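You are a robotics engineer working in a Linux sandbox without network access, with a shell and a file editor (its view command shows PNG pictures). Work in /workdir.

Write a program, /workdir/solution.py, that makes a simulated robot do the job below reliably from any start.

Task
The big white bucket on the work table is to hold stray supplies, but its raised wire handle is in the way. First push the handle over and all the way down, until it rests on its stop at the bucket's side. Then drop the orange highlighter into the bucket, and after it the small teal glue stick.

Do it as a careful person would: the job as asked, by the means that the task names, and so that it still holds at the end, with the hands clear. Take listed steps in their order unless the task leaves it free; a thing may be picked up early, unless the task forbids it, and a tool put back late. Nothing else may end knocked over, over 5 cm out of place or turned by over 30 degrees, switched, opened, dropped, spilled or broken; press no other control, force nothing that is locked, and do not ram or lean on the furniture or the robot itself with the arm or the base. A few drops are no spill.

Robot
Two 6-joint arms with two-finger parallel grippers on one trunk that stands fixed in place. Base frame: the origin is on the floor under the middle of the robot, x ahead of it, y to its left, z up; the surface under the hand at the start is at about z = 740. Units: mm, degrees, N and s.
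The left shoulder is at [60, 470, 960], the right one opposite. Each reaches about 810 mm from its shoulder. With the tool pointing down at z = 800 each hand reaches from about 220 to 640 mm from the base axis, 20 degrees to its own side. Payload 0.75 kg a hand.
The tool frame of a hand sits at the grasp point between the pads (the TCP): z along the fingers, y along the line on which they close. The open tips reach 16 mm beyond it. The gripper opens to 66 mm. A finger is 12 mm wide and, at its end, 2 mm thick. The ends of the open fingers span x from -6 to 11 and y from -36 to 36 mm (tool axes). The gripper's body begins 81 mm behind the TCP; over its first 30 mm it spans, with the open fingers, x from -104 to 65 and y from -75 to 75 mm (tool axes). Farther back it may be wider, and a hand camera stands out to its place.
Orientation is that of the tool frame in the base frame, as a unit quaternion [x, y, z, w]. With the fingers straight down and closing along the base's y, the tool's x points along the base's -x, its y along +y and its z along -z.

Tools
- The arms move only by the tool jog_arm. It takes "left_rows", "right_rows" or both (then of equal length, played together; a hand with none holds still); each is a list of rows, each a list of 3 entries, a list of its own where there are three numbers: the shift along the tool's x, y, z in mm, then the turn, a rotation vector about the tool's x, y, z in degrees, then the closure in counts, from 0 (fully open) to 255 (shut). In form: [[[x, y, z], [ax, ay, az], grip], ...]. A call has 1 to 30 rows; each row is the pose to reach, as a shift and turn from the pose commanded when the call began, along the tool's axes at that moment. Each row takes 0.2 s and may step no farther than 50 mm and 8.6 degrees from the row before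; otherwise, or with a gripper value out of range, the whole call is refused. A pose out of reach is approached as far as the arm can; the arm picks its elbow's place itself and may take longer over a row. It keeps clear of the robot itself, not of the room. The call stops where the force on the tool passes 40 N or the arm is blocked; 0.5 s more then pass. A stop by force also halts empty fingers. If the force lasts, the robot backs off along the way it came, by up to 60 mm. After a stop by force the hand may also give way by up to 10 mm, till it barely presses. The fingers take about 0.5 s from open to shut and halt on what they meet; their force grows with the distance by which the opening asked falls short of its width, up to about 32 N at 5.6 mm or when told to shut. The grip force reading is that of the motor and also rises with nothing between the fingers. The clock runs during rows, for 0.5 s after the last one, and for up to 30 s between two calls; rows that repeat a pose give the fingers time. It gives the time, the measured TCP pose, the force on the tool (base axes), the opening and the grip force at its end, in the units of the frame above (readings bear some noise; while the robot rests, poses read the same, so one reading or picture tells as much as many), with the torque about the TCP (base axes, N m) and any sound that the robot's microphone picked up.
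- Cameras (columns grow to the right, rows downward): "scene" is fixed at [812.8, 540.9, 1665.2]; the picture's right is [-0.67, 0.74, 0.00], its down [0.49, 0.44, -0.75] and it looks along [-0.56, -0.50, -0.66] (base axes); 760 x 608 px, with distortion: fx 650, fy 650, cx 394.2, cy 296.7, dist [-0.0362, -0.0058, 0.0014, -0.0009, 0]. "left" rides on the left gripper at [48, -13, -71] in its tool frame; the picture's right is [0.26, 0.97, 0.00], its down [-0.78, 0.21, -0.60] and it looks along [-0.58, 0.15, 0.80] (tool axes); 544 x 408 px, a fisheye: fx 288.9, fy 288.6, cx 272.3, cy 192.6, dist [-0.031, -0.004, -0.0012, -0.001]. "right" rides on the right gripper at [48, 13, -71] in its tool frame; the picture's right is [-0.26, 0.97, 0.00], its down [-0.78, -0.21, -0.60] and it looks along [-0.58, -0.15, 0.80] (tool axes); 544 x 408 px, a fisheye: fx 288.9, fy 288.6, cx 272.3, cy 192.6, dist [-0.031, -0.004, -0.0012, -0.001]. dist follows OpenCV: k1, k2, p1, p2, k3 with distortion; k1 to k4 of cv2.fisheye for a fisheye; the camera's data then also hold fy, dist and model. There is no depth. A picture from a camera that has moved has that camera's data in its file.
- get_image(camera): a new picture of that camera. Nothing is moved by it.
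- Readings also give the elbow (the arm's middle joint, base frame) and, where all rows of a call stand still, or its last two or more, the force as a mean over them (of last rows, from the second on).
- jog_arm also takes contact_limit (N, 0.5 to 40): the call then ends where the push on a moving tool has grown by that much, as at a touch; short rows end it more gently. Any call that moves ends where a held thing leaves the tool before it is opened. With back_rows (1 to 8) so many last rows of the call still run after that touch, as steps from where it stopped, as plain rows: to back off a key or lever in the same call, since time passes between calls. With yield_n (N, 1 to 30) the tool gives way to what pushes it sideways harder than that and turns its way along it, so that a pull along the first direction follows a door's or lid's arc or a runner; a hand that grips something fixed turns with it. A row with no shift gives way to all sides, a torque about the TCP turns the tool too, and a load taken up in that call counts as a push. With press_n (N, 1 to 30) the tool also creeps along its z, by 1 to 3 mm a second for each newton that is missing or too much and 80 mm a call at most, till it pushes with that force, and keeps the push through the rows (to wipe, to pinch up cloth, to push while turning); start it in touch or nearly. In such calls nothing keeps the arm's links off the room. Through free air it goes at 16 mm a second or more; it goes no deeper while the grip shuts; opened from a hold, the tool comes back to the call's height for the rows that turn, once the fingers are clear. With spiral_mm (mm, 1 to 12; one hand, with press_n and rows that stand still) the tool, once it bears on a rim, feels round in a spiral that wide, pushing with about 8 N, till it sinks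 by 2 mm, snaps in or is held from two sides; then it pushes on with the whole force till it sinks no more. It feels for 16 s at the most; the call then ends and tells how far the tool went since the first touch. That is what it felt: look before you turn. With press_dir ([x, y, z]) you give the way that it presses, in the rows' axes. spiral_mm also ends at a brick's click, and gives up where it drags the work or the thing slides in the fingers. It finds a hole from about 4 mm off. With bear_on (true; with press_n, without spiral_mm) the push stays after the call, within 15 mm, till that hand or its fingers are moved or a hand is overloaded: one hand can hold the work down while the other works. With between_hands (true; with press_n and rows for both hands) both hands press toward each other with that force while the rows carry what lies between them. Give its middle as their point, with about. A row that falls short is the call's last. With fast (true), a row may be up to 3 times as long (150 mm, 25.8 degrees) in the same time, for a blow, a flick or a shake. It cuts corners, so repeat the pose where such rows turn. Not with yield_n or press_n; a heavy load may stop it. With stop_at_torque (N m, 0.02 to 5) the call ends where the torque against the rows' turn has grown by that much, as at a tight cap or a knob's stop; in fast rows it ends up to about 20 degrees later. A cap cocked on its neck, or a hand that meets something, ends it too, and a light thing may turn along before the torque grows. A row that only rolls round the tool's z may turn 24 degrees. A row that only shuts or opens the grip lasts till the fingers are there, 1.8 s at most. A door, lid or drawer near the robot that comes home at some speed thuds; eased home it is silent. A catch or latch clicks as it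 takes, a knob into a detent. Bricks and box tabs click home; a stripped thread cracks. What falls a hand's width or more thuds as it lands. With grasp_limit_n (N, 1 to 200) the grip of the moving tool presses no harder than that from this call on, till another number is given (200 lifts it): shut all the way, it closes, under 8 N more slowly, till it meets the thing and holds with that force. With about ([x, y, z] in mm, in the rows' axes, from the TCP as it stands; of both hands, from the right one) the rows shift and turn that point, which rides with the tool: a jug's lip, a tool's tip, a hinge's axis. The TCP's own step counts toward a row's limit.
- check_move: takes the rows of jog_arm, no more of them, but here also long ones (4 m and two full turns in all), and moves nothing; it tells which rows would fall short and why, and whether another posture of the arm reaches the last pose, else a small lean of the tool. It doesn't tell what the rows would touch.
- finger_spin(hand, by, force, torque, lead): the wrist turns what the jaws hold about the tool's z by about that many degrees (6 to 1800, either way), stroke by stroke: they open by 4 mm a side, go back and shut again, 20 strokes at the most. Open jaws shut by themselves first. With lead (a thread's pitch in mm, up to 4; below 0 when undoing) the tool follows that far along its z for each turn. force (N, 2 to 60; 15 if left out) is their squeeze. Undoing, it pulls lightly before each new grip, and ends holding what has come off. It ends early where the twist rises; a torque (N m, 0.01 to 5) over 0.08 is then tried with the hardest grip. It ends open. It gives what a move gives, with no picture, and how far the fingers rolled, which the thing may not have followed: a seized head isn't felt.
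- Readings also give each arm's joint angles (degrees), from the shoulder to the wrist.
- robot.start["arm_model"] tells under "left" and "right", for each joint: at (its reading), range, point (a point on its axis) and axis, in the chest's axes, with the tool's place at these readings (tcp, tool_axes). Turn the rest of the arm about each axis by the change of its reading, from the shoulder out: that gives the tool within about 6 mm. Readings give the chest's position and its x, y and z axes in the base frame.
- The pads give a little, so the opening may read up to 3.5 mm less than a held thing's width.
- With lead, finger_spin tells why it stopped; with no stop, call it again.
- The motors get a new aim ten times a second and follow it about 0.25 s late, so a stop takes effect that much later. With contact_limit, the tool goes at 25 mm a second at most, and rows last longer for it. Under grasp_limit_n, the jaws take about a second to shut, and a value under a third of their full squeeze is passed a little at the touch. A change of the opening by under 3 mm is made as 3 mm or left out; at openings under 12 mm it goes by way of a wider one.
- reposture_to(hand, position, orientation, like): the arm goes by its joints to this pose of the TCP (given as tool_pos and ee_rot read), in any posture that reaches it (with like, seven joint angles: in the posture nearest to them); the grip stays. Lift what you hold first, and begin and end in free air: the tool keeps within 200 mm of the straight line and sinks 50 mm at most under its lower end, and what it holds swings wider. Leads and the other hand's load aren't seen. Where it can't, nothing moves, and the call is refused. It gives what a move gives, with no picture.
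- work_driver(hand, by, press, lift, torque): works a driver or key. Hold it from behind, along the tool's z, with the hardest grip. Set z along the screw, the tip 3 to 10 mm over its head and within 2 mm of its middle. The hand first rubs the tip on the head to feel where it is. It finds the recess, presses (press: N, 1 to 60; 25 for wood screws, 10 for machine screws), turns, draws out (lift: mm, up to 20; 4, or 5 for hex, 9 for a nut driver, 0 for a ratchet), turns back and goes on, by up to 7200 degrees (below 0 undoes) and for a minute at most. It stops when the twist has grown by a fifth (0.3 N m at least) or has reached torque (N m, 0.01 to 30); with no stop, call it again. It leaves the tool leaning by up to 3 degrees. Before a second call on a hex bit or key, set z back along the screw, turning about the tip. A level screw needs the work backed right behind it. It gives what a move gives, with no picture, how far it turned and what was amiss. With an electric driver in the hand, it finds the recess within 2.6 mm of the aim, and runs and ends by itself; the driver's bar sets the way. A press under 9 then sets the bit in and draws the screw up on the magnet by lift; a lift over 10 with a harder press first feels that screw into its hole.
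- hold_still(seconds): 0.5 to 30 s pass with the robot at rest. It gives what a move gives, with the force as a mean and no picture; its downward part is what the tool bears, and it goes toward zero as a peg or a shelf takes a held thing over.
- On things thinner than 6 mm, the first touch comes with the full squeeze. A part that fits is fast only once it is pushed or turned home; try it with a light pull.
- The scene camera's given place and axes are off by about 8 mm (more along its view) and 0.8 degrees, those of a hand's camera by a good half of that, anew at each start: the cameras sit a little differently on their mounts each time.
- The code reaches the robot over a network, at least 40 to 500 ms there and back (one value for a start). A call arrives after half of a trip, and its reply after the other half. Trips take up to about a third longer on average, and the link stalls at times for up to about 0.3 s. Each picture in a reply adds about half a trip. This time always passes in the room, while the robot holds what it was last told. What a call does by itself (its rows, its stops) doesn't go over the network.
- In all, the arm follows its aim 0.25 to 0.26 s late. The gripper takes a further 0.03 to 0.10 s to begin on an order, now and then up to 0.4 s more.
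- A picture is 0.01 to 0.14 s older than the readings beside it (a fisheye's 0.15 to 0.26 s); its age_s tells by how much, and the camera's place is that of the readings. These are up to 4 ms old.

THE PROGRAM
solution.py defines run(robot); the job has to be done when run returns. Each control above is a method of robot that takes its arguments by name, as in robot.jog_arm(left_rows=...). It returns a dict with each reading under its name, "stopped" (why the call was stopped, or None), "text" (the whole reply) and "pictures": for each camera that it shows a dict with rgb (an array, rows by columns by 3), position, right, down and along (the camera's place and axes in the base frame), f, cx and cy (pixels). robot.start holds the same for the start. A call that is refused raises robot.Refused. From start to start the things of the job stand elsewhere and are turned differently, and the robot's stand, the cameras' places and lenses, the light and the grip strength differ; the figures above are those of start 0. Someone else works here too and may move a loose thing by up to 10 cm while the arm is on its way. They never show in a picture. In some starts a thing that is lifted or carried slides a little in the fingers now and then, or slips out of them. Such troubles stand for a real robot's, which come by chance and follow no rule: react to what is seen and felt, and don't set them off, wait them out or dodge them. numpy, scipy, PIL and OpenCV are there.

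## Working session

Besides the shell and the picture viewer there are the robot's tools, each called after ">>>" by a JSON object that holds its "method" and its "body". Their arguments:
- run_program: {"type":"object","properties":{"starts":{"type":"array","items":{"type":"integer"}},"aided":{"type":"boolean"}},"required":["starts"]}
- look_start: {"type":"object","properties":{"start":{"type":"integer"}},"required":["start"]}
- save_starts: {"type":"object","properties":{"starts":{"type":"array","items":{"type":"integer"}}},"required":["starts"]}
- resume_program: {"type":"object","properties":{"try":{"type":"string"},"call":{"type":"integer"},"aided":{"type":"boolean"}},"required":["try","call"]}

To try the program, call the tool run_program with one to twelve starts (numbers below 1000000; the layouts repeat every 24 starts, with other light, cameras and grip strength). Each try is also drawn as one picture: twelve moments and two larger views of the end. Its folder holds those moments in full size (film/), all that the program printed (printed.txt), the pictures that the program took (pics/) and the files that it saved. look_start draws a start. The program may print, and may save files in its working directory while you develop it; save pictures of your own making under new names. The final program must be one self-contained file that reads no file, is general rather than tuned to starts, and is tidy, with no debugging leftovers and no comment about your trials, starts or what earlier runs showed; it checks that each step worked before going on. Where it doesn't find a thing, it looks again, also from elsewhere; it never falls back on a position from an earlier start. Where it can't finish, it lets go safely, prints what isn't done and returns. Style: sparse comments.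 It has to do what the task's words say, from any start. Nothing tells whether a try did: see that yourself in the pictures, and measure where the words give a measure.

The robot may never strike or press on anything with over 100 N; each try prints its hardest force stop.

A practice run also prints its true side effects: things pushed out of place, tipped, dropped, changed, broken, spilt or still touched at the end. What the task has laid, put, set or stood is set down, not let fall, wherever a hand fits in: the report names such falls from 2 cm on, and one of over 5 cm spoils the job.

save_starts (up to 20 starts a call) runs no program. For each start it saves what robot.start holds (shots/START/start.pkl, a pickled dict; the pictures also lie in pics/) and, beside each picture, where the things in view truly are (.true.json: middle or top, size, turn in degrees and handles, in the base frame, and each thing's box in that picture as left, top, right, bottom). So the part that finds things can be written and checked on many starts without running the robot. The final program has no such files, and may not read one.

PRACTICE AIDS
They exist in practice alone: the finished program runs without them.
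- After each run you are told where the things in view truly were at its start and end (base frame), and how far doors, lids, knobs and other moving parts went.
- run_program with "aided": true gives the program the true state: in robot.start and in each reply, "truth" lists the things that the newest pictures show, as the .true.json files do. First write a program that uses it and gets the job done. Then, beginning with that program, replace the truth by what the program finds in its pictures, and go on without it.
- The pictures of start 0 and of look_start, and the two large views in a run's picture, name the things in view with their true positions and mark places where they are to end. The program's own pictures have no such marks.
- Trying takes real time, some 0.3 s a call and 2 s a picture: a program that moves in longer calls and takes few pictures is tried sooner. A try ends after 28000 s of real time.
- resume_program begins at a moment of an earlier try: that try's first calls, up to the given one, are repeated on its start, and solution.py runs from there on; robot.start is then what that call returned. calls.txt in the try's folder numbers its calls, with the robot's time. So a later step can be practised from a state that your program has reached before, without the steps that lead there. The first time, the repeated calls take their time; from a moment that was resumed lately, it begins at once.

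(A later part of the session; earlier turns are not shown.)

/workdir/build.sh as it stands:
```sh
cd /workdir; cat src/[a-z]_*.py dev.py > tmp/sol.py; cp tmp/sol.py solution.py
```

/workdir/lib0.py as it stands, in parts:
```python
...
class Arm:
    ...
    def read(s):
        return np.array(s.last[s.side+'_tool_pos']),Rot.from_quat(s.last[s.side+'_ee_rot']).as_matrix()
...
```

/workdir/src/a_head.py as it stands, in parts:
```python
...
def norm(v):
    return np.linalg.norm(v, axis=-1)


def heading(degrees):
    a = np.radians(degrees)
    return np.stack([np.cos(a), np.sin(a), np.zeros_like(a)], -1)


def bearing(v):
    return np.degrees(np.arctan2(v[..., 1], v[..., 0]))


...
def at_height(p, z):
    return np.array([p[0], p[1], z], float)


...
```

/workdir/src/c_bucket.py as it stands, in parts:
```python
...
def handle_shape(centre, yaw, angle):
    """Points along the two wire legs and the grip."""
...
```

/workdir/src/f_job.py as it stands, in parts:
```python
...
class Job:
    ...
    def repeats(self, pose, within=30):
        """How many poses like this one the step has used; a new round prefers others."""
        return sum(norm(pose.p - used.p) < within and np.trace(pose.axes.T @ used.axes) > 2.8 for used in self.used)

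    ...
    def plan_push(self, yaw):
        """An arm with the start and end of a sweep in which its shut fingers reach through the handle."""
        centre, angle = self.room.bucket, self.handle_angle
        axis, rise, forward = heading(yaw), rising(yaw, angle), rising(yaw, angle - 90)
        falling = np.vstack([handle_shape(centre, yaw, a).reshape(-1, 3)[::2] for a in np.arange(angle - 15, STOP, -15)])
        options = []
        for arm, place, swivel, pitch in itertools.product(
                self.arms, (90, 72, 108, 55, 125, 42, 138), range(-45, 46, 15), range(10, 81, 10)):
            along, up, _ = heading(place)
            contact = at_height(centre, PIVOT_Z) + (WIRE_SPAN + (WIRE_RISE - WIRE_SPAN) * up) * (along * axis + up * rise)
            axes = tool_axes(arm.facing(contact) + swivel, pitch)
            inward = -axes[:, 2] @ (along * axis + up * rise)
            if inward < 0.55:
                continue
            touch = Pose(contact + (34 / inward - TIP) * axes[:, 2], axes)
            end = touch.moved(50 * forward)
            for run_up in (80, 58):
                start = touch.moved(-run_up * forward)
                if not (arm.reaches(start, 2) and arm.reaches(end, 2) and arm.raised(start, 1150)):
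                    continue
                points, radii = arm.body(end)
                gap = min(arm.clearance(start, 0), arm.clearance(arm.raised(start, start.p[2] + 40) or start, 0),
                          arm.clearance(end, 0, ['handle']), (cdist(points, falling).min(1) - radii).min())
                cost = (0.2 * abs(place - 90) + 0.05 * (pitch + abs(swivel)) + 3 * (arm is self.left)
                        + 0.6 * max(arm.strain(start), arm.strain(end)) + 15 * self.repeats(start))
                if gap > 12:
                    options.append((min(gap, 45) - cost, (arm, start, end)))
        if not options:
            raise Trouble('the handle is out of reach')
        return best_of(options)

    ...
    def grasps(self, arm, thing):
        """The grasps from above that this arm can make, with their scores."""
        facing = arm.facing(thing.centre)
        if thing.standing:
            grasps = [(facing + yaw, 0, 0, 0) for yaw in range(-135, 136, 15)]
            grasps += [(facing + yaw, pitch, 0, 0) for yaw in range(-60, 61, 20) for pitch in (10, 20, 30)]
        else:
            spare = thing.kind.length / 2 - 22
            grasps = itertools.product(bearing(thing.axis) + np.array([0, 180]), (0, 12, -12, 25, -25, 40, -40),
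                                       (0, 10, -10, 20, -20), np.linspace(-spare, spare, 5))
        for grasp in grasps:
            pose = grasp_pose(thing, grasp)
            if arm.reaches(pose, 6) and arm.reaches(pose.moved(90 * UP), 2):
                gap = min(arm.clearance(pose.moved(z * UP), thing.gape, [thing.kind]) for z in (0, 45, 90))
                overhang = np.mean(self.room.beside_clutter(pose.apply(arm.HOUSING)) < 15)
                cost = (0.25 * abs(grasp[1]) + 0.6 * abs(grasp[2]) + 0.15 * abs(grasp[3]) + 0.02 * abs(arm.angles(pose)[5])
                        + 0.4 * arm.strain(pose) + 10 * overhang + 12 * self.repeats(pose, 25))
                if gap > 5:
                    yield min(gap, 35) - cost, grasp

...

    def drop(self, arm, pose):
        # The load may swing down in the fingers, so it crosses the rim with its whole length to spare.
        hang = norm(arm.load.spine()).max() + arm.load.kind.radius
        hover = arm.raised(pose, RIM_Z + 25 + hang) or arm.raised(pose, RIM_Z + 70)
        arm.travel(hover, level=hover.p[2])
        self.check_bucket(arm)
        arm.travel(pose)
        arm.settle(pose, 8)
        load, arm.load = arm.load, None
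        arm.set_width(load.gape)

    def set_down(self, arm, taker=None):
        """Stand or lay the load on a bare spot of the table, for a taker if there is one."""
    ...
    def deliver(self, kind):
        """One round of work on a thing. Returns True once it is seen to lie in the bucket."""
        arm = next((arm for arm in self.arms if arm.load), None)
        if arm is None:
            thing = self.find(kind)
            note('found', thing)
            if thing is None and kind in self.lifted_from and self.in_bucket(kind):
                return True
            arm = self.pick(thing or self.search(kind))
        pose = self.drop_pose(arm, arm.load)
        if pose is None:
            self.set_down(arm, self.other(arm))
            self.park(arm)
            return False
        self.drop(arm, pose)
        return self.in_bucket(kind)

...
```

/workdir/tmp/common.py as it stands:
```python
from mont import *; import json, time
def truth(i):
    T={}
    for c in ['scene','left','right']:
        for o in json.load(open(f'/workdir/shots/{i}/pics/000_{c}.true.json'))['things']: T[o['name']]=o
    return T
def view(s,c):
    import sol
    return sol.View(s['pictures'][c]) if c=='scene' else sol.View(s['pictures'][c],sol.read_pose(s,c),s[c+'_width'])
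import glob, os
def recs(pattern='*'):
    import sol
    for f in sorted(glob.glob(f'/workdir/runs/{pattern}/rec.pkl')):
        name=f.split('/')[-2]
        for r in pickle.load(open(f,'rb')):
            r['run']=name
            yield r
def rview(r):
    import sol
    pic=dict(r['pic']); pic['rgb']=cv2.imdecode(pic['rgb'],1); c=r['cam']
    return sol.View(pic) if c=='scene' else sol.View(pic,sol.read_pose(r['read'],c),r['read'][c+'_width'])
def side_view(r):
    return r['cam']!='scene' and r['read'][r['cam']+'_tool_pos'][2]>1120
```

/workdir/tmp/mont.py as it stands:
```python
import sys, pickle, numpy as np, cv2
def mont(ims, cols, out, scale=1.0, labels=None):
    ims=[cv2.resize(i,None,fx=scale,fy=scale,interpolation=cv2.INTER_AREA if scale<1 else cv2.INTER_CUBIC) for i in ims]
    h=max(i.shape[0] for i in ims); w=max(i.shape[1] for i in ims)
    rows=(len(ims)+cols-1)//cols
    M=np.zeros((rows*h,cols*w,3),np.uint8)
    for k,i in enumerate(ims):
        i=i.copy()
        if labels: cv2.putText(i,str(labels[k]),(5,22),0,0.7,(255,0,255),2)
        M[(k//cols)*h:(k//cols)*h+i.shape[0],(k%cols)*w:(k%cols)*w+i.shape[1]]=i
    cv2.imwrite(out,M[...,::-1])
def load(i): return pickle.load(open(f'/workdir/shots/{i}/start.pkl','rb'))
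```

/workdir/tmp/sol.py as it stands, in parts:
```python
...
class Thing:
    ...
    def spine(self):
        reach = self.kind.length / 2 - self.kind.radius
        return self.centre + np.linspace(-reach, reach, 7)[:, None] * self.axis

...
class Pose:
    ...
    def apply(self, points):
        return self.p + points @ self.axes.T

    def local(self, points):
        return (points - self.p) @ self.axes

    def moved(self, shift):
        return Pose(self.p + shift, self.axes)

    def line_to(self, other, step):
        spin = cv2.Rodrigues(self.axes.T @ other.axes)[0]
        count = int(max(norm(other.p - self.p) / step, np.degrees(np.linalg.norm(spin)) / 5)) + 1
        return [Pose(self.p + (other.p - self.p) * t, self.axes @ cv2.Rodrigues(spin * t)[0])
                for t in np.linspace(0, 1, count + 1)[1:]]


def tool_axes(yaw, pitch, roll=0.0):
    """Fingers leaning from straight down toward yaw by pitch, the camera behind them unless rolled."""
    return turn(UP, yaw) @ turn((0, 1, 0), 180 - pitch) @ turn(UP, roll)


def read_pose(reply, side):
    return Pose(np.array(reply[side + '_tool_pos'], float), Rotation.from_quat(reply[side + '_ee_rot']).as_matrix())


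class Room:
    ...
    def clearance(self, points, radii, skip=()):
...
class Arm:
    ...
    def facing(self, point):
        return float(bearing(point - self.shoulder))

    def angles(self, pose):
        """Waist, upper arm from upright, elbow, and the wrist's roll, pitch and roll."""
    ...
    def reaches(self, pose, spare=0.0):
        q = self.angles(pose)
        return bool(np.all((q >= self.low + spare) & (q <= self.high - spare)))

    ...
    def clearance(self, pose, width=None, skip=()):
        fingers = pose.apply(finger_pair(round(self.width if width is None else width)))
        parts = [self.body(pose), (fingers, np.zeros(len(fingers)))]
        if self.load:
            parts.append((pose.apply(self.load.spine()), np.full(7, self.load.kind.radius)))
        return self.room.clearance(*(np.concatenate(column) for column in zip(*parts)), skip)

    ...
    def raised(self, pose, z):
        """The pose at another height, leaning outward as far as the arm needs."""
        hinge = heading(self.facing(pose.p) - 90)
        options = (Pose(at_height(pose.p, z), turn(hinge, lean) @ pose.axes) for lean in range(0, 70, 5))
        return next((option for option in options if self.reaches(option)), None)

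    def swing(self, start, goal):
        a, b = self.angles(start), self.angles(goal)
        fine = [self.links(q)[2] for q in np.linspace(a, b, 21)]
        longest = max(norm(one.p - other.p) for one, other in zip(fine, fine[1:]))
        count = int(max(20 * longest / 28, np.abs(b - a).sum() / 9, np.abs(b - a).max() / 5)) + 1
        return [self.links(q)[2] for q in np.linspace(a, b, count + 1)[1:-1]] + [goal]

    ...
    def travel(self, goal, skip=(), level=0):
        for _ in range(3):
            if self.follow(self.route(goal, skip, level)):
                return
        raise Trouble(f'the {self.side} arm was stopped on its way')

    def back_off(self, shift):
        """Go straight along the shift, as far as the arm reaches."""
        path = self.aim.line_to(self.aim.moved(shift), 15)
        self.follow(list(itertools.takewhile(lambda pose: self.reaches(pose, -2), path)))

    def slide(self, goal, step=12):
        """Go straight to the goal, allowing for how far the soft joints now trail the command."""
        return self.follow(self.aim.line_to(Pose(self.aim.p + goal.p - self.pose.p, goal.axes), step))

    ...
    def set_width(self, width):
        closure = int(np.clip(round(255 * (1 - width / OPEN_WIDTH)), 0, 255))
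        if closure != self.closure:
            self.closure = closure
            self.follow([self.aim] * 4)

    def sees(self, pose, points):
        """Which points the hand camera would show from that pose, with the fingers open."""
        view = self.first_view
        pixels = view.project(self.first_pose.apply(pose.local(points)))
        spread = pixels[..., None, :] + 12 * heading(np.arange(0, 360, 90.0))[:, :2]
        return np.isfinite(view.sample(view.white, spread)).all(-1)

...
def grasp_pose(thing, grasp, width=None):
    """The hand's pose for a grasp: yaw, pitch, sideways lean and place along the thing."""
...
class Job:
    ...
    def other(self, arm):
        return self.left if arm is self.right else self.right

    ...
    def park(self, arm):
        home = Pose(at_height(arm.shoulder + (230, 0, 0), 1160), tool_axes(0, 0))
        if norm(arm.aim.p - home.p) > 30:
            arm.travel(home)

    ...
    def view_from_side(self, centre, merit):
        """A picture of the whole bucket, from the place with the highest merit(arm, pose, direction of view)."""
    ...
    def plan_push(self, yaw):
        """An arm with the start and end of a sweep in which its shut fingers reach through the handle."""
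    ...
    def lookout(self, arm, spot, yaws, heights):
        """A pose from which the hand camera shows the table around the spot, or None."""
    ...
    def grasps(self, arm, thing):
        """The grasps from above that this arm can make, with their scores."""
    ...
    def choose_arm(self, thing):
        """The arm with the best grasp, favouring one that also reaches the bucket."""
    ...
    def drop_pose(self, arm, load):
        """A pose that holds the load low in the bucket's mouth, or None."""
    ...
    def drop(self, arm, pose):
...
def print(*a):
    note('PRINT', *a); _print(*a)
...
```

```bash
cd /workdir/tmp; cat > mock.py <<'E'
from common import *; import sol
from scipy.spatial.transform import Rotation as R
np.set_printoptions(precision=0,suppress=True,linewidth=200)
class Mock:
    class Refused(Exception): pass
    def __init__(s,st): s.start=st; s.r={k:v for k,v in st.items()}; s.r.update(stopped=None,text=''); s.rows=0; s.trace=[]
    def jog_arm(s,**kw):
        for side in ('left','right'):
            rows=kw.get(side+'_rows')
            if not rows: continue
            P=sol.read_pose(s.r,side); prev=(np.zeros(3),R.identity())
            for sh,rv,g in rows:
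                q=R.from_rotvec(rv,degrees=True)
                assert np.linalg.norm(np.array(sh)-prev[0])<=50 and np.degrees((prev[1].inv()*q).magnitude())<=8.6,'row too long'
                prev=(np.array(sh),q); s.trace.append((side,sol.Pose(P.apply(np.array(sh)),P.axes@q.as_matrix())))
            s.r=dict(s.r); s.r[side+'_tool_pos']=s.trace[-1][1].p; s.r[side+'_ee_rot']=R.from_matrix(s.trace[-1][1].axes).as_quat()
            s.r[side+'_width']=max(66*(1-g/255),getattr(s,'hold',0)); s.rows+=len(rows)
        return s.r
E
cat > t17.py <<'E'
from mock import *
st=load(0); rng=np.random.default_rng(1)
cases=[(i,np.array(truth(i)['gesso bucket']['centre'])*[1,1,0],truth(i)['gesso bucket']['yaw']+180) for i in range(24)]
cases+=[('r',np.array([rng.uniform(360,640),rng.uniform(-420,20),0]),rng.uniform(0,360)) for _ in range(60)]
for name,c,yaw in cases:
    m=Mock(st); j=sol.Job(m); j.room.bucket=c; j.room.handle=sol.handle_shape(c,yaw,90).reshape(-1,3)
    t=time.time()
    try:
        arm,a,b=j.plan_push(yaw); t=time.time()-t
        j.park(j.other(arm)); m.trace=[]; arm.travel(arm.raised(a,1150)); arm.set_width(0); arm.travel(a)
        g=min(arm.clearance(p,0) for _,p in m.trace)
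        arm.slide(b); arm.back_off(-60*b.axes[:,2])
        arm.look=lambda: None
        for a_ in j.arms: a_.look=lambda: None
        j.view_from_side(c,lambda *a:0)
        pitch=np.degrees(np.arccos(-a.axes[2,2]))
        if name!='r' or g<25 or min(arm.angles(a)[2],arm.angles(b)[2])<35: print(name,c[:2],int(yaw%360),arm.side,'start',a.p,'pitch %.0f'%pitch,'gap %.0f path %.0f'%(arm.clearance(a,0),g),'bend',np.array([arm.angles(a)[2],arm.angles(b)[2]]),'%.1fs'%t)
    except sol.Trouble as e: print(name,c[:2],int(yaw%360),'TROUBLE',e)
E
python t17.py
```

```text
0 [ 494. -226.] 35 right start [ 507. -315. 1072.] pitch 10 gap 48 path 48 bend [55. 61.] 0.7s
1 [ 514. -304.] 99 right start [ 603. -328. 1073.] pitch 20 gap 32 path 32 bend [20. 73.] 0.7s
2 [ 537. -175.] 25 right start [ 537. -262. 1073.] pitch 20 gap 49 path 49 bend [52. 48.] 0.6s
3 [ 418. -146.] 9 right start [ 431. -218. 1079.] pitch 20 gap 53 path 52 bend [64. 46.] 0.7s
4 [ 456. -195.] 295 right start [ 389. -225. 1079.] pitch 20 gap 53 path 52 bend [81. 44.] 0.9s
5 [ 477. -131.] 121 left start [ 514.  -35. 1057.] pitch 50 gap 43 path 43 bend [38. 44.] 0.6s
6 [ 444. -203.] 56 right start [ 488. -281. 1072.] pitch 10 gap 48 path 48 bend [56. 72.] 0.8s
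7 [ 462. -109.] 310 right start [ 414. -148. 1076.] pitch 40 gap 48 path 37 bend [86. 49.] 0.7s
8 [ 535. -206.] 338 right start [ 474. -258. 1072.] pitch 30 gap 50 path 49 bend [80. 50.] 0.6s
9 [ 485. -367.] 314 right start [ 430. -421. 1080.] pitch 10 gap 50 path 50 bend [80. 49.] 0.9s
10 [ 511. -261.] 262 right start [ 443. -251. 1078.] pitch 30 gap 53 path 46 bend [79. 51.] 0.7s
11 [ 575. -206.] 262 right start [ 500. -233. 1072.] pitch 30 gap 50 path 48 bend [72. 31.] 0.4s
12 [449. -88.] 157 left start [ 419.    5. 1057.] pitch 50 gap 44 path 44 bend [72. 43.] 0.6s
13 [ 455. -189.] 243 right start [ 370. -188. 1073.] pitch 20 gap 46 path 46 bend [80. 65.] 0.7s
14 [ 496. -316.] 293 right start [ 429. -345. 1079.] pitch 20 gap 55 path 52 bend [86. 52.] 0.8s
15 [ 513. -142.] 57 right start [ 563. -214. 1074.] pitch 30 gap 47 path 47 bend [48. 68.] 0.6s
16 [ 567. -295.] 272 right start [ 500. -338. 1070.] pitch 30 gap 50 path 45 bend [82. 44.] 0.5s
17 [565. -49.] 97 left start [ 621.   41. 1037.] pitch 60 gap 17 path 17 bend [38. 70.] 0.2s
18 [ 579. -166.] 290 right start [ 528. -179. 1074.] pitch 50 gap 39 path 29 bend [79. 34.] 0.2s
19 [ 580. -154.] 261 right start [ 499. -210. 1053.] pitch 40 gap 39 path 39 bend [82. 48.] 0.3s
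20 [497. -43.] 56 right start [ 546. -112. 1074.] pitch 40 gap 49 path 49 bend [47. 61.] 0.5s
21 [457. -58.] 92 right start [ 541. -119. 1057.] pitch 50 gap 43 path 43 bend [47. 84.] 0.6s
22 [ 394. -181.] 102 right start [ 483. -203. 1072.] pitch 10 gap 39 path 39 bend [43. 79.] 0.9s
23 [ 412. -155.] 134 left start [ 422.  -57. 1057.] pitch 50 gap 43 path 43 bend [55. 41.] 1.0s
r [601. -34.] 169 left start [ 532.   46. 1035.] pitch 60 gap 23 path 23 bend [71. 42.] 0.2s
r [562. -52.] 101 left start [ 608.   42. 1037.] pitch 60 gap 19 path 19 bend [43. 70.] 0.2s
r [ 563. -132.] 155 right start [ 524.  -19. 1037.] pitch 60 gap 24 path 24 bend [39. 84.] 0.3s
r [ 603. -142.] 291 right start [ 579. -227. 1047.] pitch 50 gap 37 path 30 bend [76. 21.] 0.2s
r [ 639. -313.] 92 TROUBLE the handle is out of reach
r [ 462. -223.] 132 right start [ 499. -138. 1073.] pitch 20 gap 32 path 32 bend [29. 75.] 0.7s
r [632. -79.] 284 TROUBLE the handle is out of reach
r [ 630. -243.] 106 TROUBLE the handle is out of reach
```

```bash
cd /workdir; python - <<'E'
p='src/f_job.py'; s=open(p).read()
s=s.replace("""        for arm, place, swivel, pitch in itertools.product(
                self.arms, (90, 72, 108, 55, 125, 42, 138), range(-45, 46, 15), range(10, 81, 10)):""","""        for arm, place, swivel, pitch, roll in itertools.product(
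                self.arms, (90, 72, 108, 55, 125, 42, 138, 32, 148), range(-60, 61, 15), range(10, 81, 10), (0, 60, -60)):""")
s=s.replace("axes = tool_axes(arm.facing(contact) + swivel, pitch)","axes = tool_axes(arm.facing(contact) + swivel, pitch, roll)")
s=s.replace("0.05 * (pitch + abs(swivel)) + 3","0.05 * (pitch + abs(swivel) + abs(roll)) + 3").replace("for run_up in (80, 58):","for run_up in (80, 65, 50):")
s=s.replace("if inward < 0.55:","if inward < 0.6:")
open(p,'w').write(s)
E
sh build.sh; cd tmp; python t17.py | awk '$1!~/^[0-9]/ || $1==1 || $1==17|| $1==18|| $1==11|| $1==19|| $1==21|| $1==22'
```

```text
1 [ 514. -304.] 99 right start [ 591. -333. 1071.] pitch 20 gap 28 path 28 bend [41. 77.] 4.3s
11 [ 575. -206.] 262 right start [ 501. -228. 1073.] pitch 40 gap 53 path 48 bend [81. 46.] 2.7s
17 [565. -49.] 97 left start [ 628.   42. 1037.] pitch 60 gap 23 path 23 bend [35. 70.] 1.2s
18 [ 579. -166.] 290 right start [ 528. -179. 1074.] pitch 50 gap 39 path 29 bend [79. 34.] 1.3s
19 [ 580. -154.] 261 right start [ 498. -206. 1056.] pitch 50 gap 46 path 46 bend [87. 53.] 2.0s
21 [457. -58.] 92 right start [ 541. -119. 1057.] pitch 50 gap 43 path 43 bend [47. 84.] 3.8s
22 [ 394. -181.] 102 right start [ 481. -200. 1073.] pitch 20 gap 49 path 41 bend [45. 81.] 5.2s
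r [601. -34.] 169 left start [ 554.   42. 1057.] pitch 60 gap 46 path 42 bend [62. 26.] 1.3s
r [562. -52.] 101 left start [ 615.   43. 1037.] pitch 60 gap 24 path 24 bend [41. 70.] 1.3s
r [ 563. -132.] 155 right start [ 518.  -32. 1037.] pitch 60 gap 24 path 24 bend [46. 84.] 1.7s
r [ 603. -142.] 291 right start [ 575. -220. 1053.] pitch 60 gap 40 path 32 bend [79. 27.] 0.8s
r [ 639. -313.] 92 right start [ 722. -392. 1034.] pitch 60 gap 12 path 12 bend [32. 77.] 1.1s
r [632. -79.] 284 TROUBLE the handle is out of reach
r [ 630. -243.] 106 TROUBLE the handle is out of reach
```

```bash
cd /workdir/tmp; cat > t18.py <<'E'
from mock import *
st=load(0); rng=np.random.default_rng(1)
H,G=sol.HIGHLIGHTER,sol.GLUE_STICK
bad=0;n=0
for rep in range(3):
  for i in range(24):
    T=truth(i); c=np.array(T['gesso bucket']['centre'])*[1,1,0]
    for kind in (H,G):
        h=sol.Thing(H,np.array(T['highlighter']['centre']),sol.heading(T['highlighter']['yaw'])); g=sol.Thing(G,np.array(T['glue stick']['centre']),sol.UP)
        t=h if kind is H else g
        if rep:
            for _ in range(100):
                p=t.centre+rng.uniform(50,100)*sol.heading(rng.uniform(0,360))
                if p[0]>200 and sol.norm((p-c)*sol.FLAT)>170 and (kind is G or sol.norm((p-g.centre)*sol.FLAT)>70): break
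            t.centre=p
            if rep==2 and kind is G: t.centre[2]=752.3; t.axis=sol.heading(rng.uniform(0,360))
        m=Mock(st); j=sol.Job(m); j.room.bucket=c; j.room.things={H:h,G:g} if kind is H else {G:g}
        t0=time.time(); n+=1
        try:
            arm,grasp=j.choose_arm(t); sc=max(s for s,_ in j.grasps(arm,t))
            lk=j.lookout(arm,t.centre,(grasp[0],arm.facing(t.centre)),(930,980,1040))
            P=sol.grasp_pose(t,grasp)
            j.park(j.other(arm)); arm.travel(lk or P.moved(90*sol.UP)); arm.set_width(t.gape); arm.travel(sol.Pose(sol.at_height(P.p,t.top+46),P.axes),[kind]); arm.slide(P)
            m.hold=2*kind.radius-1; arm.set_width(0); arm.load=sol.Thing(kind,P.local(t.centre),t.axis@P.axes); del j.room.things[kind]; arm.back_off(90*sol.UP)
            d=j.drop_pose(arm,arm.load)
            if d: j.check_bucket=lambda a:None; j.drop(arm,d)
            vis=arm.sees(lk,t.spine()).mean() if lk else -1
            if rep==0 or sc<15 or vis<1: print(rep,i,kind.name[:4],t.centre[:2],'S' if t.standing else int(sol.bearing(t.axis)),arm.side,np.array(grasp),'score %.0f gap %.0f'%(sc,arm.clearance(P,t.gape) ),'look',lk and (lk.p-t.centre),vis,'drop',d and (d.p-c,int(np.degrees(np.arccos(-d.axes[2,2])))),'%.1fs'%(time.time()-t0))
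        except sol.Trouble as e: bad+=1; print(rep,i,kind.name[:4],t.centre[:2],'S' if t.standing else int(sol.bearing(t.axis)),'TROUBLE',e)
print(bad,n)
E
python t18.py | sed 's/array//g' | cut -c1-150
```

```text
0 0 oran [387. 173.] 169 left [349.   0. -10.   0.] score 28 gap 35 look [ 29.  -6. 182.] 1.0 drop None 1.1s
0 0 teal [385. 270.] S left [-32.   0.   0.   0.] score 35 gap 277 look [-77.  47. 142.] 1.0 drop None 0.3s
0 1 oran [ 367. -115.] 38 right [38.  0.  0.  0.] score 33 gap 33 look [-39. -31. 182.] 1.0 drop (([  0.,   0., 973.]), 0) 1.2s
0 1 teal [436.  45.] S right [54. 20.  0.  0.] score 28 gap 125 look [-53. -73. 142.] 1.0 drop (([  8.,   3., 973.]), 0) 0.4s
0 2 oran [304. 123.] -21 right [-21.   0. -20.   0.] score 20 gap 81 look [-34. -83. 182.] 1.0 drop (([ -3.,  -1., 973.]), 10) 0.9s
0 2 teal [336. 251.] S left [-38.   0.   0.   0.] score 35 gap 186 look [-39.  31. 142.] 1.0 drop None 0.3s
0 3 oran [265. 173.] -133 left [-133.    0.    0.  -39.] score 27 gap 36 look [  7.   7. 182.] 1.0 drop (([ -18.,   30., 1023.]), 40) 1.3s
0 3 teal [338. 309.] S left [-30.   0.   0.   0.] score 35 gap 185 look [-78.  45. 142.] 1.0 drop (([  -9.,   16., 1043.]), 50) 0.5s
0 4 oran [296. 211.] -79 left [101.   0.   0.   0.] score 32 gap 56 look [ 10. -49. 182.] 1.0 drop None 1.1s
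0 4 teal [354.  87.] S right [62. 20.  0.  0.] score 29 gap 71 look [-42. -80. 142.] 1.0 drop (([  7.,   5., 973.]), 0) 0.4s
0 5 oran [315. 105.] 127 left [307.   0.   0.   0.] score 35 gap 49 look [-30.  40. 182.] 1.0 drop (([ -18.,   26., 1043.]), 50) 1.0s
0 5 teal [315. 364.] S left [-23.   0.   0.   0.] score 35 gap 140 look [-46.  19. 142.] 1.0 drop (([ -25.,   36., 1043.]), 50) 0.4s
0 6 oran [377. 120.] 66 right [66. 40.  0.  0.] score 24 gap 34 look [-37. -82. 182.] 1.0 drop (([  5.,   3., 973.]), 0) 1.0s
0 6 teal [326. 250.] S left [-40.   0.   0.   0.] score 35 gap 168 look [-39.  32. 142.] 1.0 drop (([ -23.,   40., 1043.]), 60) 0.4s
0 7 oran [289. 159.] 14 left [ 14. -12.   0.   0.] score 31 gap 37 look [-10.  -2. 182.] 1.0 drop (([  -4.,    6., 1043.]), 50) 1.3s
0 7 teal [220. 245.] S left [-175.    0.    0.    0.] score 18 gap 20 look [ 50.   5. 142.] 1.0 drop (([ -10.,   15., 1043.]), 50) 0.4s
0 8 oran [375.  60.] 121 right [121.  12.  10.   0.] score 24 gap 86 look [-46. -77. 182.] 1.0 drop (([  0.,   0., 973.]), 10) 0.8s
0 8 teal [450. 203.] S left [-34.   0.   0.   0.] score 35 gap 198 look [-74.  51. 142.] 1.0 drop None 0.3s
0 9 oran [ 316. -105.] 106 right [106.   0.   0.   0.] score 34 gap 111 look [  3. -10. 182.] 1.0 drop (([  0.,   0., 973.]), 0) 1.2s
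0 9 teal [427. 129.] S left [-43.   0.   0.   0.] score 35 gap 275 look [ -7.   7. 142.] 1.0 drop None 0.3s
0 10 oran [289.  48.] -8 right [-8.  0.  0.  0.] score 32 gap 79 look [-50.   7. 182.] 1.0 drop (([  0.,   0., 973.]), 0) 1.2s
0 10 teal [388. 218.] S left [-38.   0.   0.   0.] score 35 gap 268 look [-40.  30. 142.] 1.0 drop None 0.3s
0 11 oran [363. -22.] 87 right [87.  0.  0.  0.] score 34 gap 76 look [ -5. -90. 182.] 1.0 drop (([ -1.,  -1., 973.]), 10) 1.1s
0 11 teal [451. 272.] S left [-27.   0.   0.   0.] score 35 gap 280 look [-80.  41. 142.] 1.0 drop None 0.3s
0 12 oran [372. 160.] -59 left [-59.   0.   0. -20.] score 32 gap 39 look [-46.  77. 182.] 1.0 drop (([ -11.,   15., 1043.]), 50) 1.0s
0 12 teal [209. 269.] S TROUBLE the teal glue stick is out of reach
0 13 oran [277.  81.] 118 right [118.  12.   0.   0.] score 30 gap 51 look [ 42. -79. 182.] 1.0 drop (([  2.,   1., 973.]), 0) 1.0s
0 13 teal [434. 335.] S left [-20.   0.   0.   0.] score 35 gap 313 look [-47.  17. 142.] 1.0 drop (([ -24.,   39., 1043.]), 60) 0.4s
0 14 oran [386. -43.] 65 right [65.  0.  0.  0.] score 35 gap 93 look [-38. -82. 182.] 1.0 drop (([  0.,   0., 973.]), 0) 1.0s
0 14 teal [367. 249.] S left [-36.   0.   0.   0.] score 35 gap 244 look [-73.  53. 142.] 1.0 drop None 0.3s
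0 15 oran [244. 135.] 142 right [322. -25. -10.  39.] score 14 gap 81 look [-15. -48. 182.] 1.0 drop (([ 14.,  13., 973.]), 20) 0.8s
0 15 teal [381. 247.] S left [-35.   0.   0.   0.] score 35 gap 183 look [-74.  51. 142.] 1.0 drop (([ -27.,   37., 1043.]), 60) 0.4s
0 16 oran [268.  78.] 92 right [ 92.   0.   0. -39.] score 17 gap 23 look [  3. -90. 182.] 1.0 drop (([-37., -13., 998.]), 0) 1.0s
0 16 teal [332. 109.] S right [65. 30.  0.  0.] score 27 gap 122 look [-38. -81. 142.] 1.0 drop (([  8.,   3., 973.]), 10) 0.4s
0 17 oran [468. 166.] -49 left [131. -12.   0.   0.] score 29 gap 69 look [  7.  -8. 182.] 1.0 drop (([ -23.,   24., 1043.]), 50) 0.9s
0 17 teal [360. 341.] S left [-23.   0.   0.   0.] score 35 gap 216 look [-46.  20. 142.] 1.0 drop (([ -13.,   13., 1043.]), 50) 0.4s
0 18 oran [322. 102.] 172 right [352.   0. -20.   0.] score 22 gap 112 look [-37. -82. 182.] 1.0 drop (([ -5.,  -3., 998.]), 20) 0.9s
0 18 teal [485. 182.] S left [-34.   0.   0.   0.] score 35 gap 138 look [-74.  50. 142.] 1.0 drop None 0.3s
0 19 oran [411.  81.] -118 right [ 62.  25.   0. -20.] score 26 gap 70 look [-42. -79. 182.] 1.0 drop (([-16., -10., 998.]), 20) 0.9s
0 19 teal [343. 172.] S left [-46.   0.   0.   0.] score 35 gap 164 look [ -7.   7. 142.] 1.0 drop None 0.4s
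0 20 oran [266. 158.] 178 left [358.   0.   0.   0.] score 34 gap 36 look [-90.   3. 182.] 1.0 drop (([  -4.,    5., 1043.]), 50) 1.3s
0 20 teal [332. 362.] S left [-22.   0.   0.   0.] score 35 gap 172 look [-46.  18. 142.] 1.0 drop (([ -12.,   14., 1043.]), 50) 0.4s
0 21 oran [281. 163.] 138 left [318.   0.   0.   0.] score 35 gap 43 look [ -7.   7. 182.] 1.0 drop (([  -3.,    4., 1023.]), 40) 1.0s
0 21 teal [436. 259.] S left [-29.   0.   0.   0.] score 35 gap 110 look [-78.  44. 142.] 1.0 drop (([  -9.,   12., 1023.]), 40) 0.4s
0 22 oran [217.  58.] -67 left [113.   0. -20. -39.] score 14 gap 35 look [-18.  47. 182.] 1.0 drop (([ -17.,   34., 1043.]), 50) 1.2s
0 22 teal [256. 251.] S left [-48.   0.   0.   0.] score 35 gap 35 look [ -7.   7. 142.] 1.0 drop (([ -20.,   39., 1043.]), 50) 0.4s
0 23 oran [243. 156.] 162 left [342. -12.   0.  20.] score 27 gap 34 look [-10.   3. 182.] 1.0 drop (([ -12.,   21., 1043.]), 50) 1.3s
0 23 teal [275. 266.] S left [-44.   0.   0.   0.] score 35 gap 75 look [ 22. -21. 142.] 1.0 drop (([  -9.,   16., 1043.]), 50) 0.4s
1 12 oran [396. 108.] -59 TROUBLE the left arm has no clear way
1 15 oran [308. 138.] 142 right [322. -25. -20.  20.] score 11 gap 59 look [-34. -83. 182.] 1.0 drop (([  4.,   5., 973.]), 10) 0.7s
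2 1 teal [496.  44.] 87 right [ 88.  25.  20. -13.] score 14 gap 77 look [ -4. -90. 178.] 1.0 drop (([ -5.,  -3., 973.]), 0) 0.6s
2 12 oran [344.  84.] -59 TROUBLE the left arm has no clear way
2 16 oran [251. 126.] 92 right [ 92.  40. -10. -39.] score -4 gap 20 look [  3. -90. 182.] 1.0 drop (([-22.,  -4., 973.]), 0) 0.9s
3 144
```

```bash
cd /workdir; python - <<'E'
p='src/f_job.py'; s=open(p).read()
s=s.replace("""            grasps = [(facing + yaw, 0, 0, 0) for yaw in range(-135, 136, 15)]
            grasps += [(facing + yaw, pitch, 0, 0) for yaw in range(-60, 61, 20) for pitch in (10, 20, 30)]
""","""            grasps = itertools.product(facing + np.arange(-150, 151, 15), range(-30, 31, 10), [0], [0])
""")
s=s.replace("""        if pose is None:
            self.set_down(arm, self.other(arm))""","""        if pose is None or self.repeats(pose) > 2 and self.drop_pose(self.other(arm), arm.load):
            self.set_down(arm, self.other(arm))""")
s=s.replace("""    def drop(self, arm, pose):
""","""    def drop(self, arm, pose):
        self.used.append(pose)
""")
open(p,'w').write(s)
E
sh build.sh; cd tmp; cat > t19.py <<'E'
from mock import *
st=load(0); H,G=sol.HIGHLIGHTER,sol.GLUE_STICK
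c=np.array([449,-88,0.]); t=sol.Thing(H,np.array([396,108,748.]),sol.heading(-59)); g=sol.Thing(G,np.array([209,269,788.]),sol.UP)
m=Mock(st); j=sol.Job(m); j.room.bucket=c; j.room.things={H:t,G:g}; kind=H
print(sorted(j.grasps(j.left,g),reverse=True)[:3])
arm,grasp=j.choose_arm(t); P=sol.grasp_pose(t,grasp); print(grasp)
lk=j.lookout(arm,t.centre,(grasp[0],arm.facing(t.centre)),(930,980,1040))
j.park(j.other(arm)); arm.travel(lk); arm.set_width(t.gape); arm.travel(sol.Pose(sol.at_height(P.p,t.top+46),P.axes),[kind]); arm.slide(P)
m.hold=16; arm.set_width(0); arm.load=sol.Thing(kind,P.local(t.centre),t.axis@P.axes); del j.room.things[kind]; arm.back_off(90*sol.UP)
d=j.drop_pose(arm,arm.load); print(arm.aim.p,arm.clearance(arm.aim),d.p,arm.clearance(d),arm.angles(d))
hang = sol.norm(arm.load.spine()).max() + arm.load.kind.radius
hover = arm.raised(d, 998 + 25 + hang) or arm.raised(d, 998 + 70); print(hover.p,arm.angles(hover),arm.clearance(hover))
for z in range(1000,1200,25):
    up=arm.raised(arm.aim,z); over=hover if z<hover.p[2] else arm.raised(hover,z)
    if up is None or over is None: print(z,up,over); continue
    rise=arm.aim.line_to(up,25); print(z,[arm.reaches(p,-3) for p in rise].count(False),np.array([arm.clearance(p) for p in rise+arm.swing(up,over)]))
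E
python t19.py
```

```text
[(np.float64(15.264827335640703), (np.float64(-173.46909957247388), 20, 0, 0)), (np.float64(13.767180442853324), (np.float64(6.530900427526113), -20, 0, 0)), (np.float64(11.877720133514206), (np.float64(-188.46909957247388), 20, 0, 0))]
(np.float64(121.0), -12, 0, np.float64(19.5))
[386. 125. 847.] 33.21409877904867 [ 450.  -89. 1043.] 37.53014129713361 [-55.  48.  40.   0.  42.  -0.]
[ 450.  -89. 1104.] [-55.  52.  22.   0.  56.  -0.] 79.16132642974259
1000 0 [33. 12. 12. 12. 12. 12. 33. 24. 15.  7.  2.  2.  5.  7.  9. 11. 13. 15. 18. 20. 23. 25. 27. 28. 28. 29. 30. 31. 32. 34. 36. 38. 41. 44. 48. 52. 57. 62. 67. 73. 79.]
1025 0 [12. 12. 12. 12. 12. 12. 33. 37. 30. 25. 23. 22. 24. 26. 27. 28. 30. 31. 33. 34. 35. 37. 37. 37. 37. 37. 37. 37. 37. 38. 38. 39. 41. 43. 46. 49. 53. 58. 62. 68. 73. 79.]
1050 0 [12. 12. 12. 12. 12. 12. 33. 38. 51. 47. 45. 44. 44. 45. 46. 47. 48. 48. 49. 49. 50. 50. 50. 50. 49. 48. 47. 46. 45. 44. 44. 44. 44. 45. 46. 48. 51. 55. 59. 63. 68. 73. 79.]
1075 0 [12. 12. 12. 12. 12. 12. 33. 39. 53. 71. 69. 67. 66. 66. 66. 67. 67. 66. 66. 66. 66. 66. 65. 64. 62. 61. 59. 57. 55. 54. 52. 51. 50. 49. 49. 50. 51. 53. 56. 60. 64. 68. 74. 79.]
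1100 0 [12. 12. 12. 12. 12. 12. 33. 40. 54. 73. 94. 91. 89. 88. 87. 87. 87. 86. 85. 84. 83. 82. 81. 80. 78. 75. 73. 70. 68. 65. 63. 60. 58. 56. 55. 54. 54. 54. 56. 58. 61. 65. 69. 74. 79.]
1125 0 [ 12.  12.  12.  12.  12.  12.  33.  40.  56.  74.  95. 117. 114. 113. 111. 111. 110. 109. 108. 107. 105. 104. 103. 101. 100.  97.  95.  92.  89.  86.  84.  81.  78.  76.  74.  72.  71.  70.  71.
  72.  74.  76.  80.  84.  89.  94.]
1150 0 [ 12.  12.  12.  12.  12.  12.  33.  41.  56.  76.  97. 118. 141. 138. 137. 135. 135. 134. 132. 131. 129. 128. 126. 125. 124. 122. 120. 117. 114. 111. 108. 105. 103. 100.  97.  95.  93.  92.  92.
  92.  92.  94.  96. 100. 104. 108. 113.]
1175 0 [ 12.  12.  12.  12.  12.  12.  33.  41.  57.  77.  98. 120. 142. 165. 163. 161. 160. 159. 159. 157. 156. 154. 153. 151. 150. 148. 146. 145. 142. 139. 136. 133. 130. 127. 124. 121. 119. 117. 115.
 114. 114. 114. 115. 117. 119. 123. 127. 131.]
```

```bash
cd /workdir && cat build.sh && wc -l src/*.py dev.py && cat src/a_head.py src/b_view.py
```

```text
cd /workdir; cat src/[a-z]_*.py dev.py > tmp/sol.py; cp tmp/sol.py solution.py
   90 src/a_head.py
   85 src/b_view.py
  167 src/c_bucket.py
  150 src/d_things.py
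  248 src/e_arm.py
  490 src/f_job.py
   44 dev.py
 1274 total
"""Fold the bucket's handle down, then drop the highlighter and the glue stick into the bucket."""
import copy
import itertools
from dataclasses import dataclass
from functools import lru_cache

import cv2
import numpy as np
from scipy.ndimage import map_coordinates, maximum_filter
from scipy.optimize import least_squares
from scipy.spatial.distance import cdist
from scipy.spatial.transform import Rotation

UP = np.array([0.0, 0.0, 1.0])
FLAT = np.array([1.0, 1.0, 0.0])
TABLE = 740.0
CLUTTER_TOP = TABLE + 58

RIM_Z, RIM_R, INNER_R, FOOT_R = TABLE + 258, 111.5, 106.0, 97.5
RING_Z, PLAIN_Z = (TABLE + 238, TABLE + 217), (TABLE + 227.5, TABLE + 205, TABLE + 195)
MIN_SUPPORT, MIN_MATCH = 0.34, 0.33
PIVOT_Z, WIRE_SPAN, WIRE_RISE = TABLE + 218, 120.5, 140.0
GRIP_RISE, GRIP_HALF, GRIP_R = 143.0, 40.0, 7.5
UPRIGHT, STOP = 90.0, -30.0
BAND_Z, BAND_ARC = TABLE + 156, (-56.0, 36.0)

TIP, OPEN_WIDTH = 16.0, 66
DECK_FRONT, DECK_TOP = 178.0, 845.0


@dataclass(frozen=True)
class Kind:
    name: str
    length: float
    radius: float
    coloured: tuple
    seam: float
    hue: tuple
    saturation: float
    brightness: float
    can_stand: bool


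HIGHLIGHTER = Kind('orange highlighter', 122.0, 8.5, (-57.0, 57.0), 2.5, (12, 35), 0.40, 0.8, False)
GLUE_STICK = Kind('teal glue stick', 97.0, 12.3, (12.0, 47.0), 0.0, (165, 200), 0.38, 0.25, True)


class Trouble(Exception):
    """A step went wrong in a way that a new attempt may mend."""


def unit(v):
    v = np.asarray(v, float)
    return v / (np.linalg.norm(v, axis=-1, keepdims=True) + 1e-12)


def norm(v):
    return np.linalg.norm(v, axis=-1)


def heading(degrees):
    a = np.radians(degrees)
    return np.stack([np.cos(a), np.sin(a), np.zeros_like(a)], -1)


def bearing(v):
    return np.degrees(np.arctan2(v[..., 1], v[..., 0]))


def turn(axis, degrees):
    return cv2.Rodrigues(unit(axis) * np.radians(degrees))[0]


def at_height(p, z):
    return np.array([p[0], p[1], z], float)


def block(xs, ys, zs):
    return np.array(list(itertools.product(xs, ys, zs)), float)


def finger_shape(width, side):
    """Points on one finger in the tool frame."""
    rings = []
    for z in np.linspace(TIP, -81, 10):
        half, thick = np.interp(-z, (-TIP, 38), (7, 25)), np.interp(-z, (-TIP, 38), (3, 24))
        rings.append(block((1 - half, 1 + half), (side * width / 2, side * (width / 2 + thick)), (z,)))
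    return np.vstack(rings)


# ---------------------------------------------------------------- cameras

class View:
    """A picture and its camera. A hand camera's tilt is uncertain, about the hand's TCP."""

    def __init__(self, picture, pose=None, width=OPEN_WIDTH):
        self.rgb = np.asarray(picture['rgb'])
        self.position = np.array(picture['position'], float)
        u, _, vt = np.linalg.svd(np.column_stack([picture['right'], picture['down'], picture['along']]))
        self.axes = u @ vt
        self.f = picture['f']
        self.matrix = np.array([[self.f, 0, picture['cx']], [0, picture.get('fy', self.f), picture['cy']], [0, 0, 1]])
        self.dist = np.array(picture.get('dist', [0] * 5), float)
        self.fisheye = picture.get('model') == 'fisheye'
        self.pivot, self.doubt = (pose.p, 3.0) if pose else (self.position, 0.1)
        smooth = cv2.GaussianBlur(self.rgb.astype(np.float32), (0, 0), 0.7)
        self.hue, self.saturation, self.value = cv2.split(cv2.cvtColor(smooth / 255, cv2.COLOR_RGB2HSV))
        self.white = np.log(smooth.min(2) + 10)
        self.creases = np.clip(cv2.morphologyEx(self.white, cv2.MORPH_BLACKHAT, np.ones((7, 7), np.uint8)) / 0.08 - 0.3, 0, 1)
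        grey = self.value[(self.saturation < 0.3) & (self.value > 0.25)]
        self.tone = np.percentile(grey, 35) if grey.size else 0.4
        if pose:
            rows, columns = np.indices(self.white.shape)
            self.white[np.hypot(columns - picture['cx'], rows - picture['cy']) > 0.9 * self.f] = np.nan
            for side in (1, -1):
                finger = pose.apply(finger_shape(width, side))
                for i in range(0, len(finger) - 4, 4):
                    self.white[self.covered_by(finger[i:i + 8], 6)] = np.nan

    def covered_by(self, points, margin=0):
        mask = np.zeros(self.rgb.shape[:2], np.uint8)
        hull = cv2.convexHull(np.round(self.project(points) * 16).astype(np.int32))
        cv2.fillConvexPoly(mask, hull, 255, cv2.LINE_AA, 4)
        if margin:
            cv2.polylines(mask, [hull], True, 255, 2 * margin, shift=4)
        return mask > 240

    def tilted(self, degrees, lift=0.0):
        spin = cv2.Rodrigues(np.radians(np.asarray(degrees, float)))[0]
        view = copy.copy(self)
        view.axes = spin @ self.axes
        view.position = self.pivot + spin @ (self.position - self.pivot) + UP * lift
        return view

    def project(self, points):
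        x, y, z = np.moveaxis((np.asarray(points, float) - self.position) @ self.axes, -1, 0)
        k = self.dist
        if self.fisheye:
            r = np.hypot(x, y) + 1e-9
            t = np.minimum(np.arctan2(r, z), 1.45)
            gain = t * np.polyval([k[3], k[2], k[1], k[0], 1], t * t) / r
            u, v = x * gain, y * gain
        else:
            x, y = (np.clip(c / np.maximum(z, 1.0), -1.2, 1.2) for c in (x, y))
            r = x * x + y * y
            gain = np.polyval([k[4], k[1], k[0], 1], r)
            u = x * gain + 2 * k[2] * x * y + k[3] * (r + 2 * x * x)
            v = y * gain + k[2] * (r + 2 * y * y) + 2 * k[3] * x * y
        return np.stack([u, v], -1) * np.diag(self.matrix)[:2] + self.matrix[:2, 2]

    def rays(self, pixels):
        pixels = np.asarray(pixels, float).reshape(-1, 1, 2)
        if self.fisheye:
            flat = cv2.fisheye.undistortPoints(pixels, self.matrix, self.dist[:4])
        else:
            flat = cv2.undistortPoints(pixels, self.matrix, self.dist)
        return unit(np.insert(flat.reshape(-1, 2), 2, 1.0, axis=1) @ self.axes.T)

    def on_level(self, pixels, z):
        rays = self.rays(pixels)
        return self.position + rays * (z - self.position[2]) / np.minimum(rays[:, 2:], -0.02)

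    def scale(self, points):
        """Pixels to the millimetre at these points."""
        return self.f / norm(points - self.position)

    def sample(self, image, pixels):
        return map_coordinates(image, [pixels[..., 1], pixels[..., 0]], order=1, cval=np.nan)


def normals(pixels):
    along = unit(np.gradient(pixels, axis=-2))
    return np.stack([along[..., 1], -along[..., 0]], -1)
```

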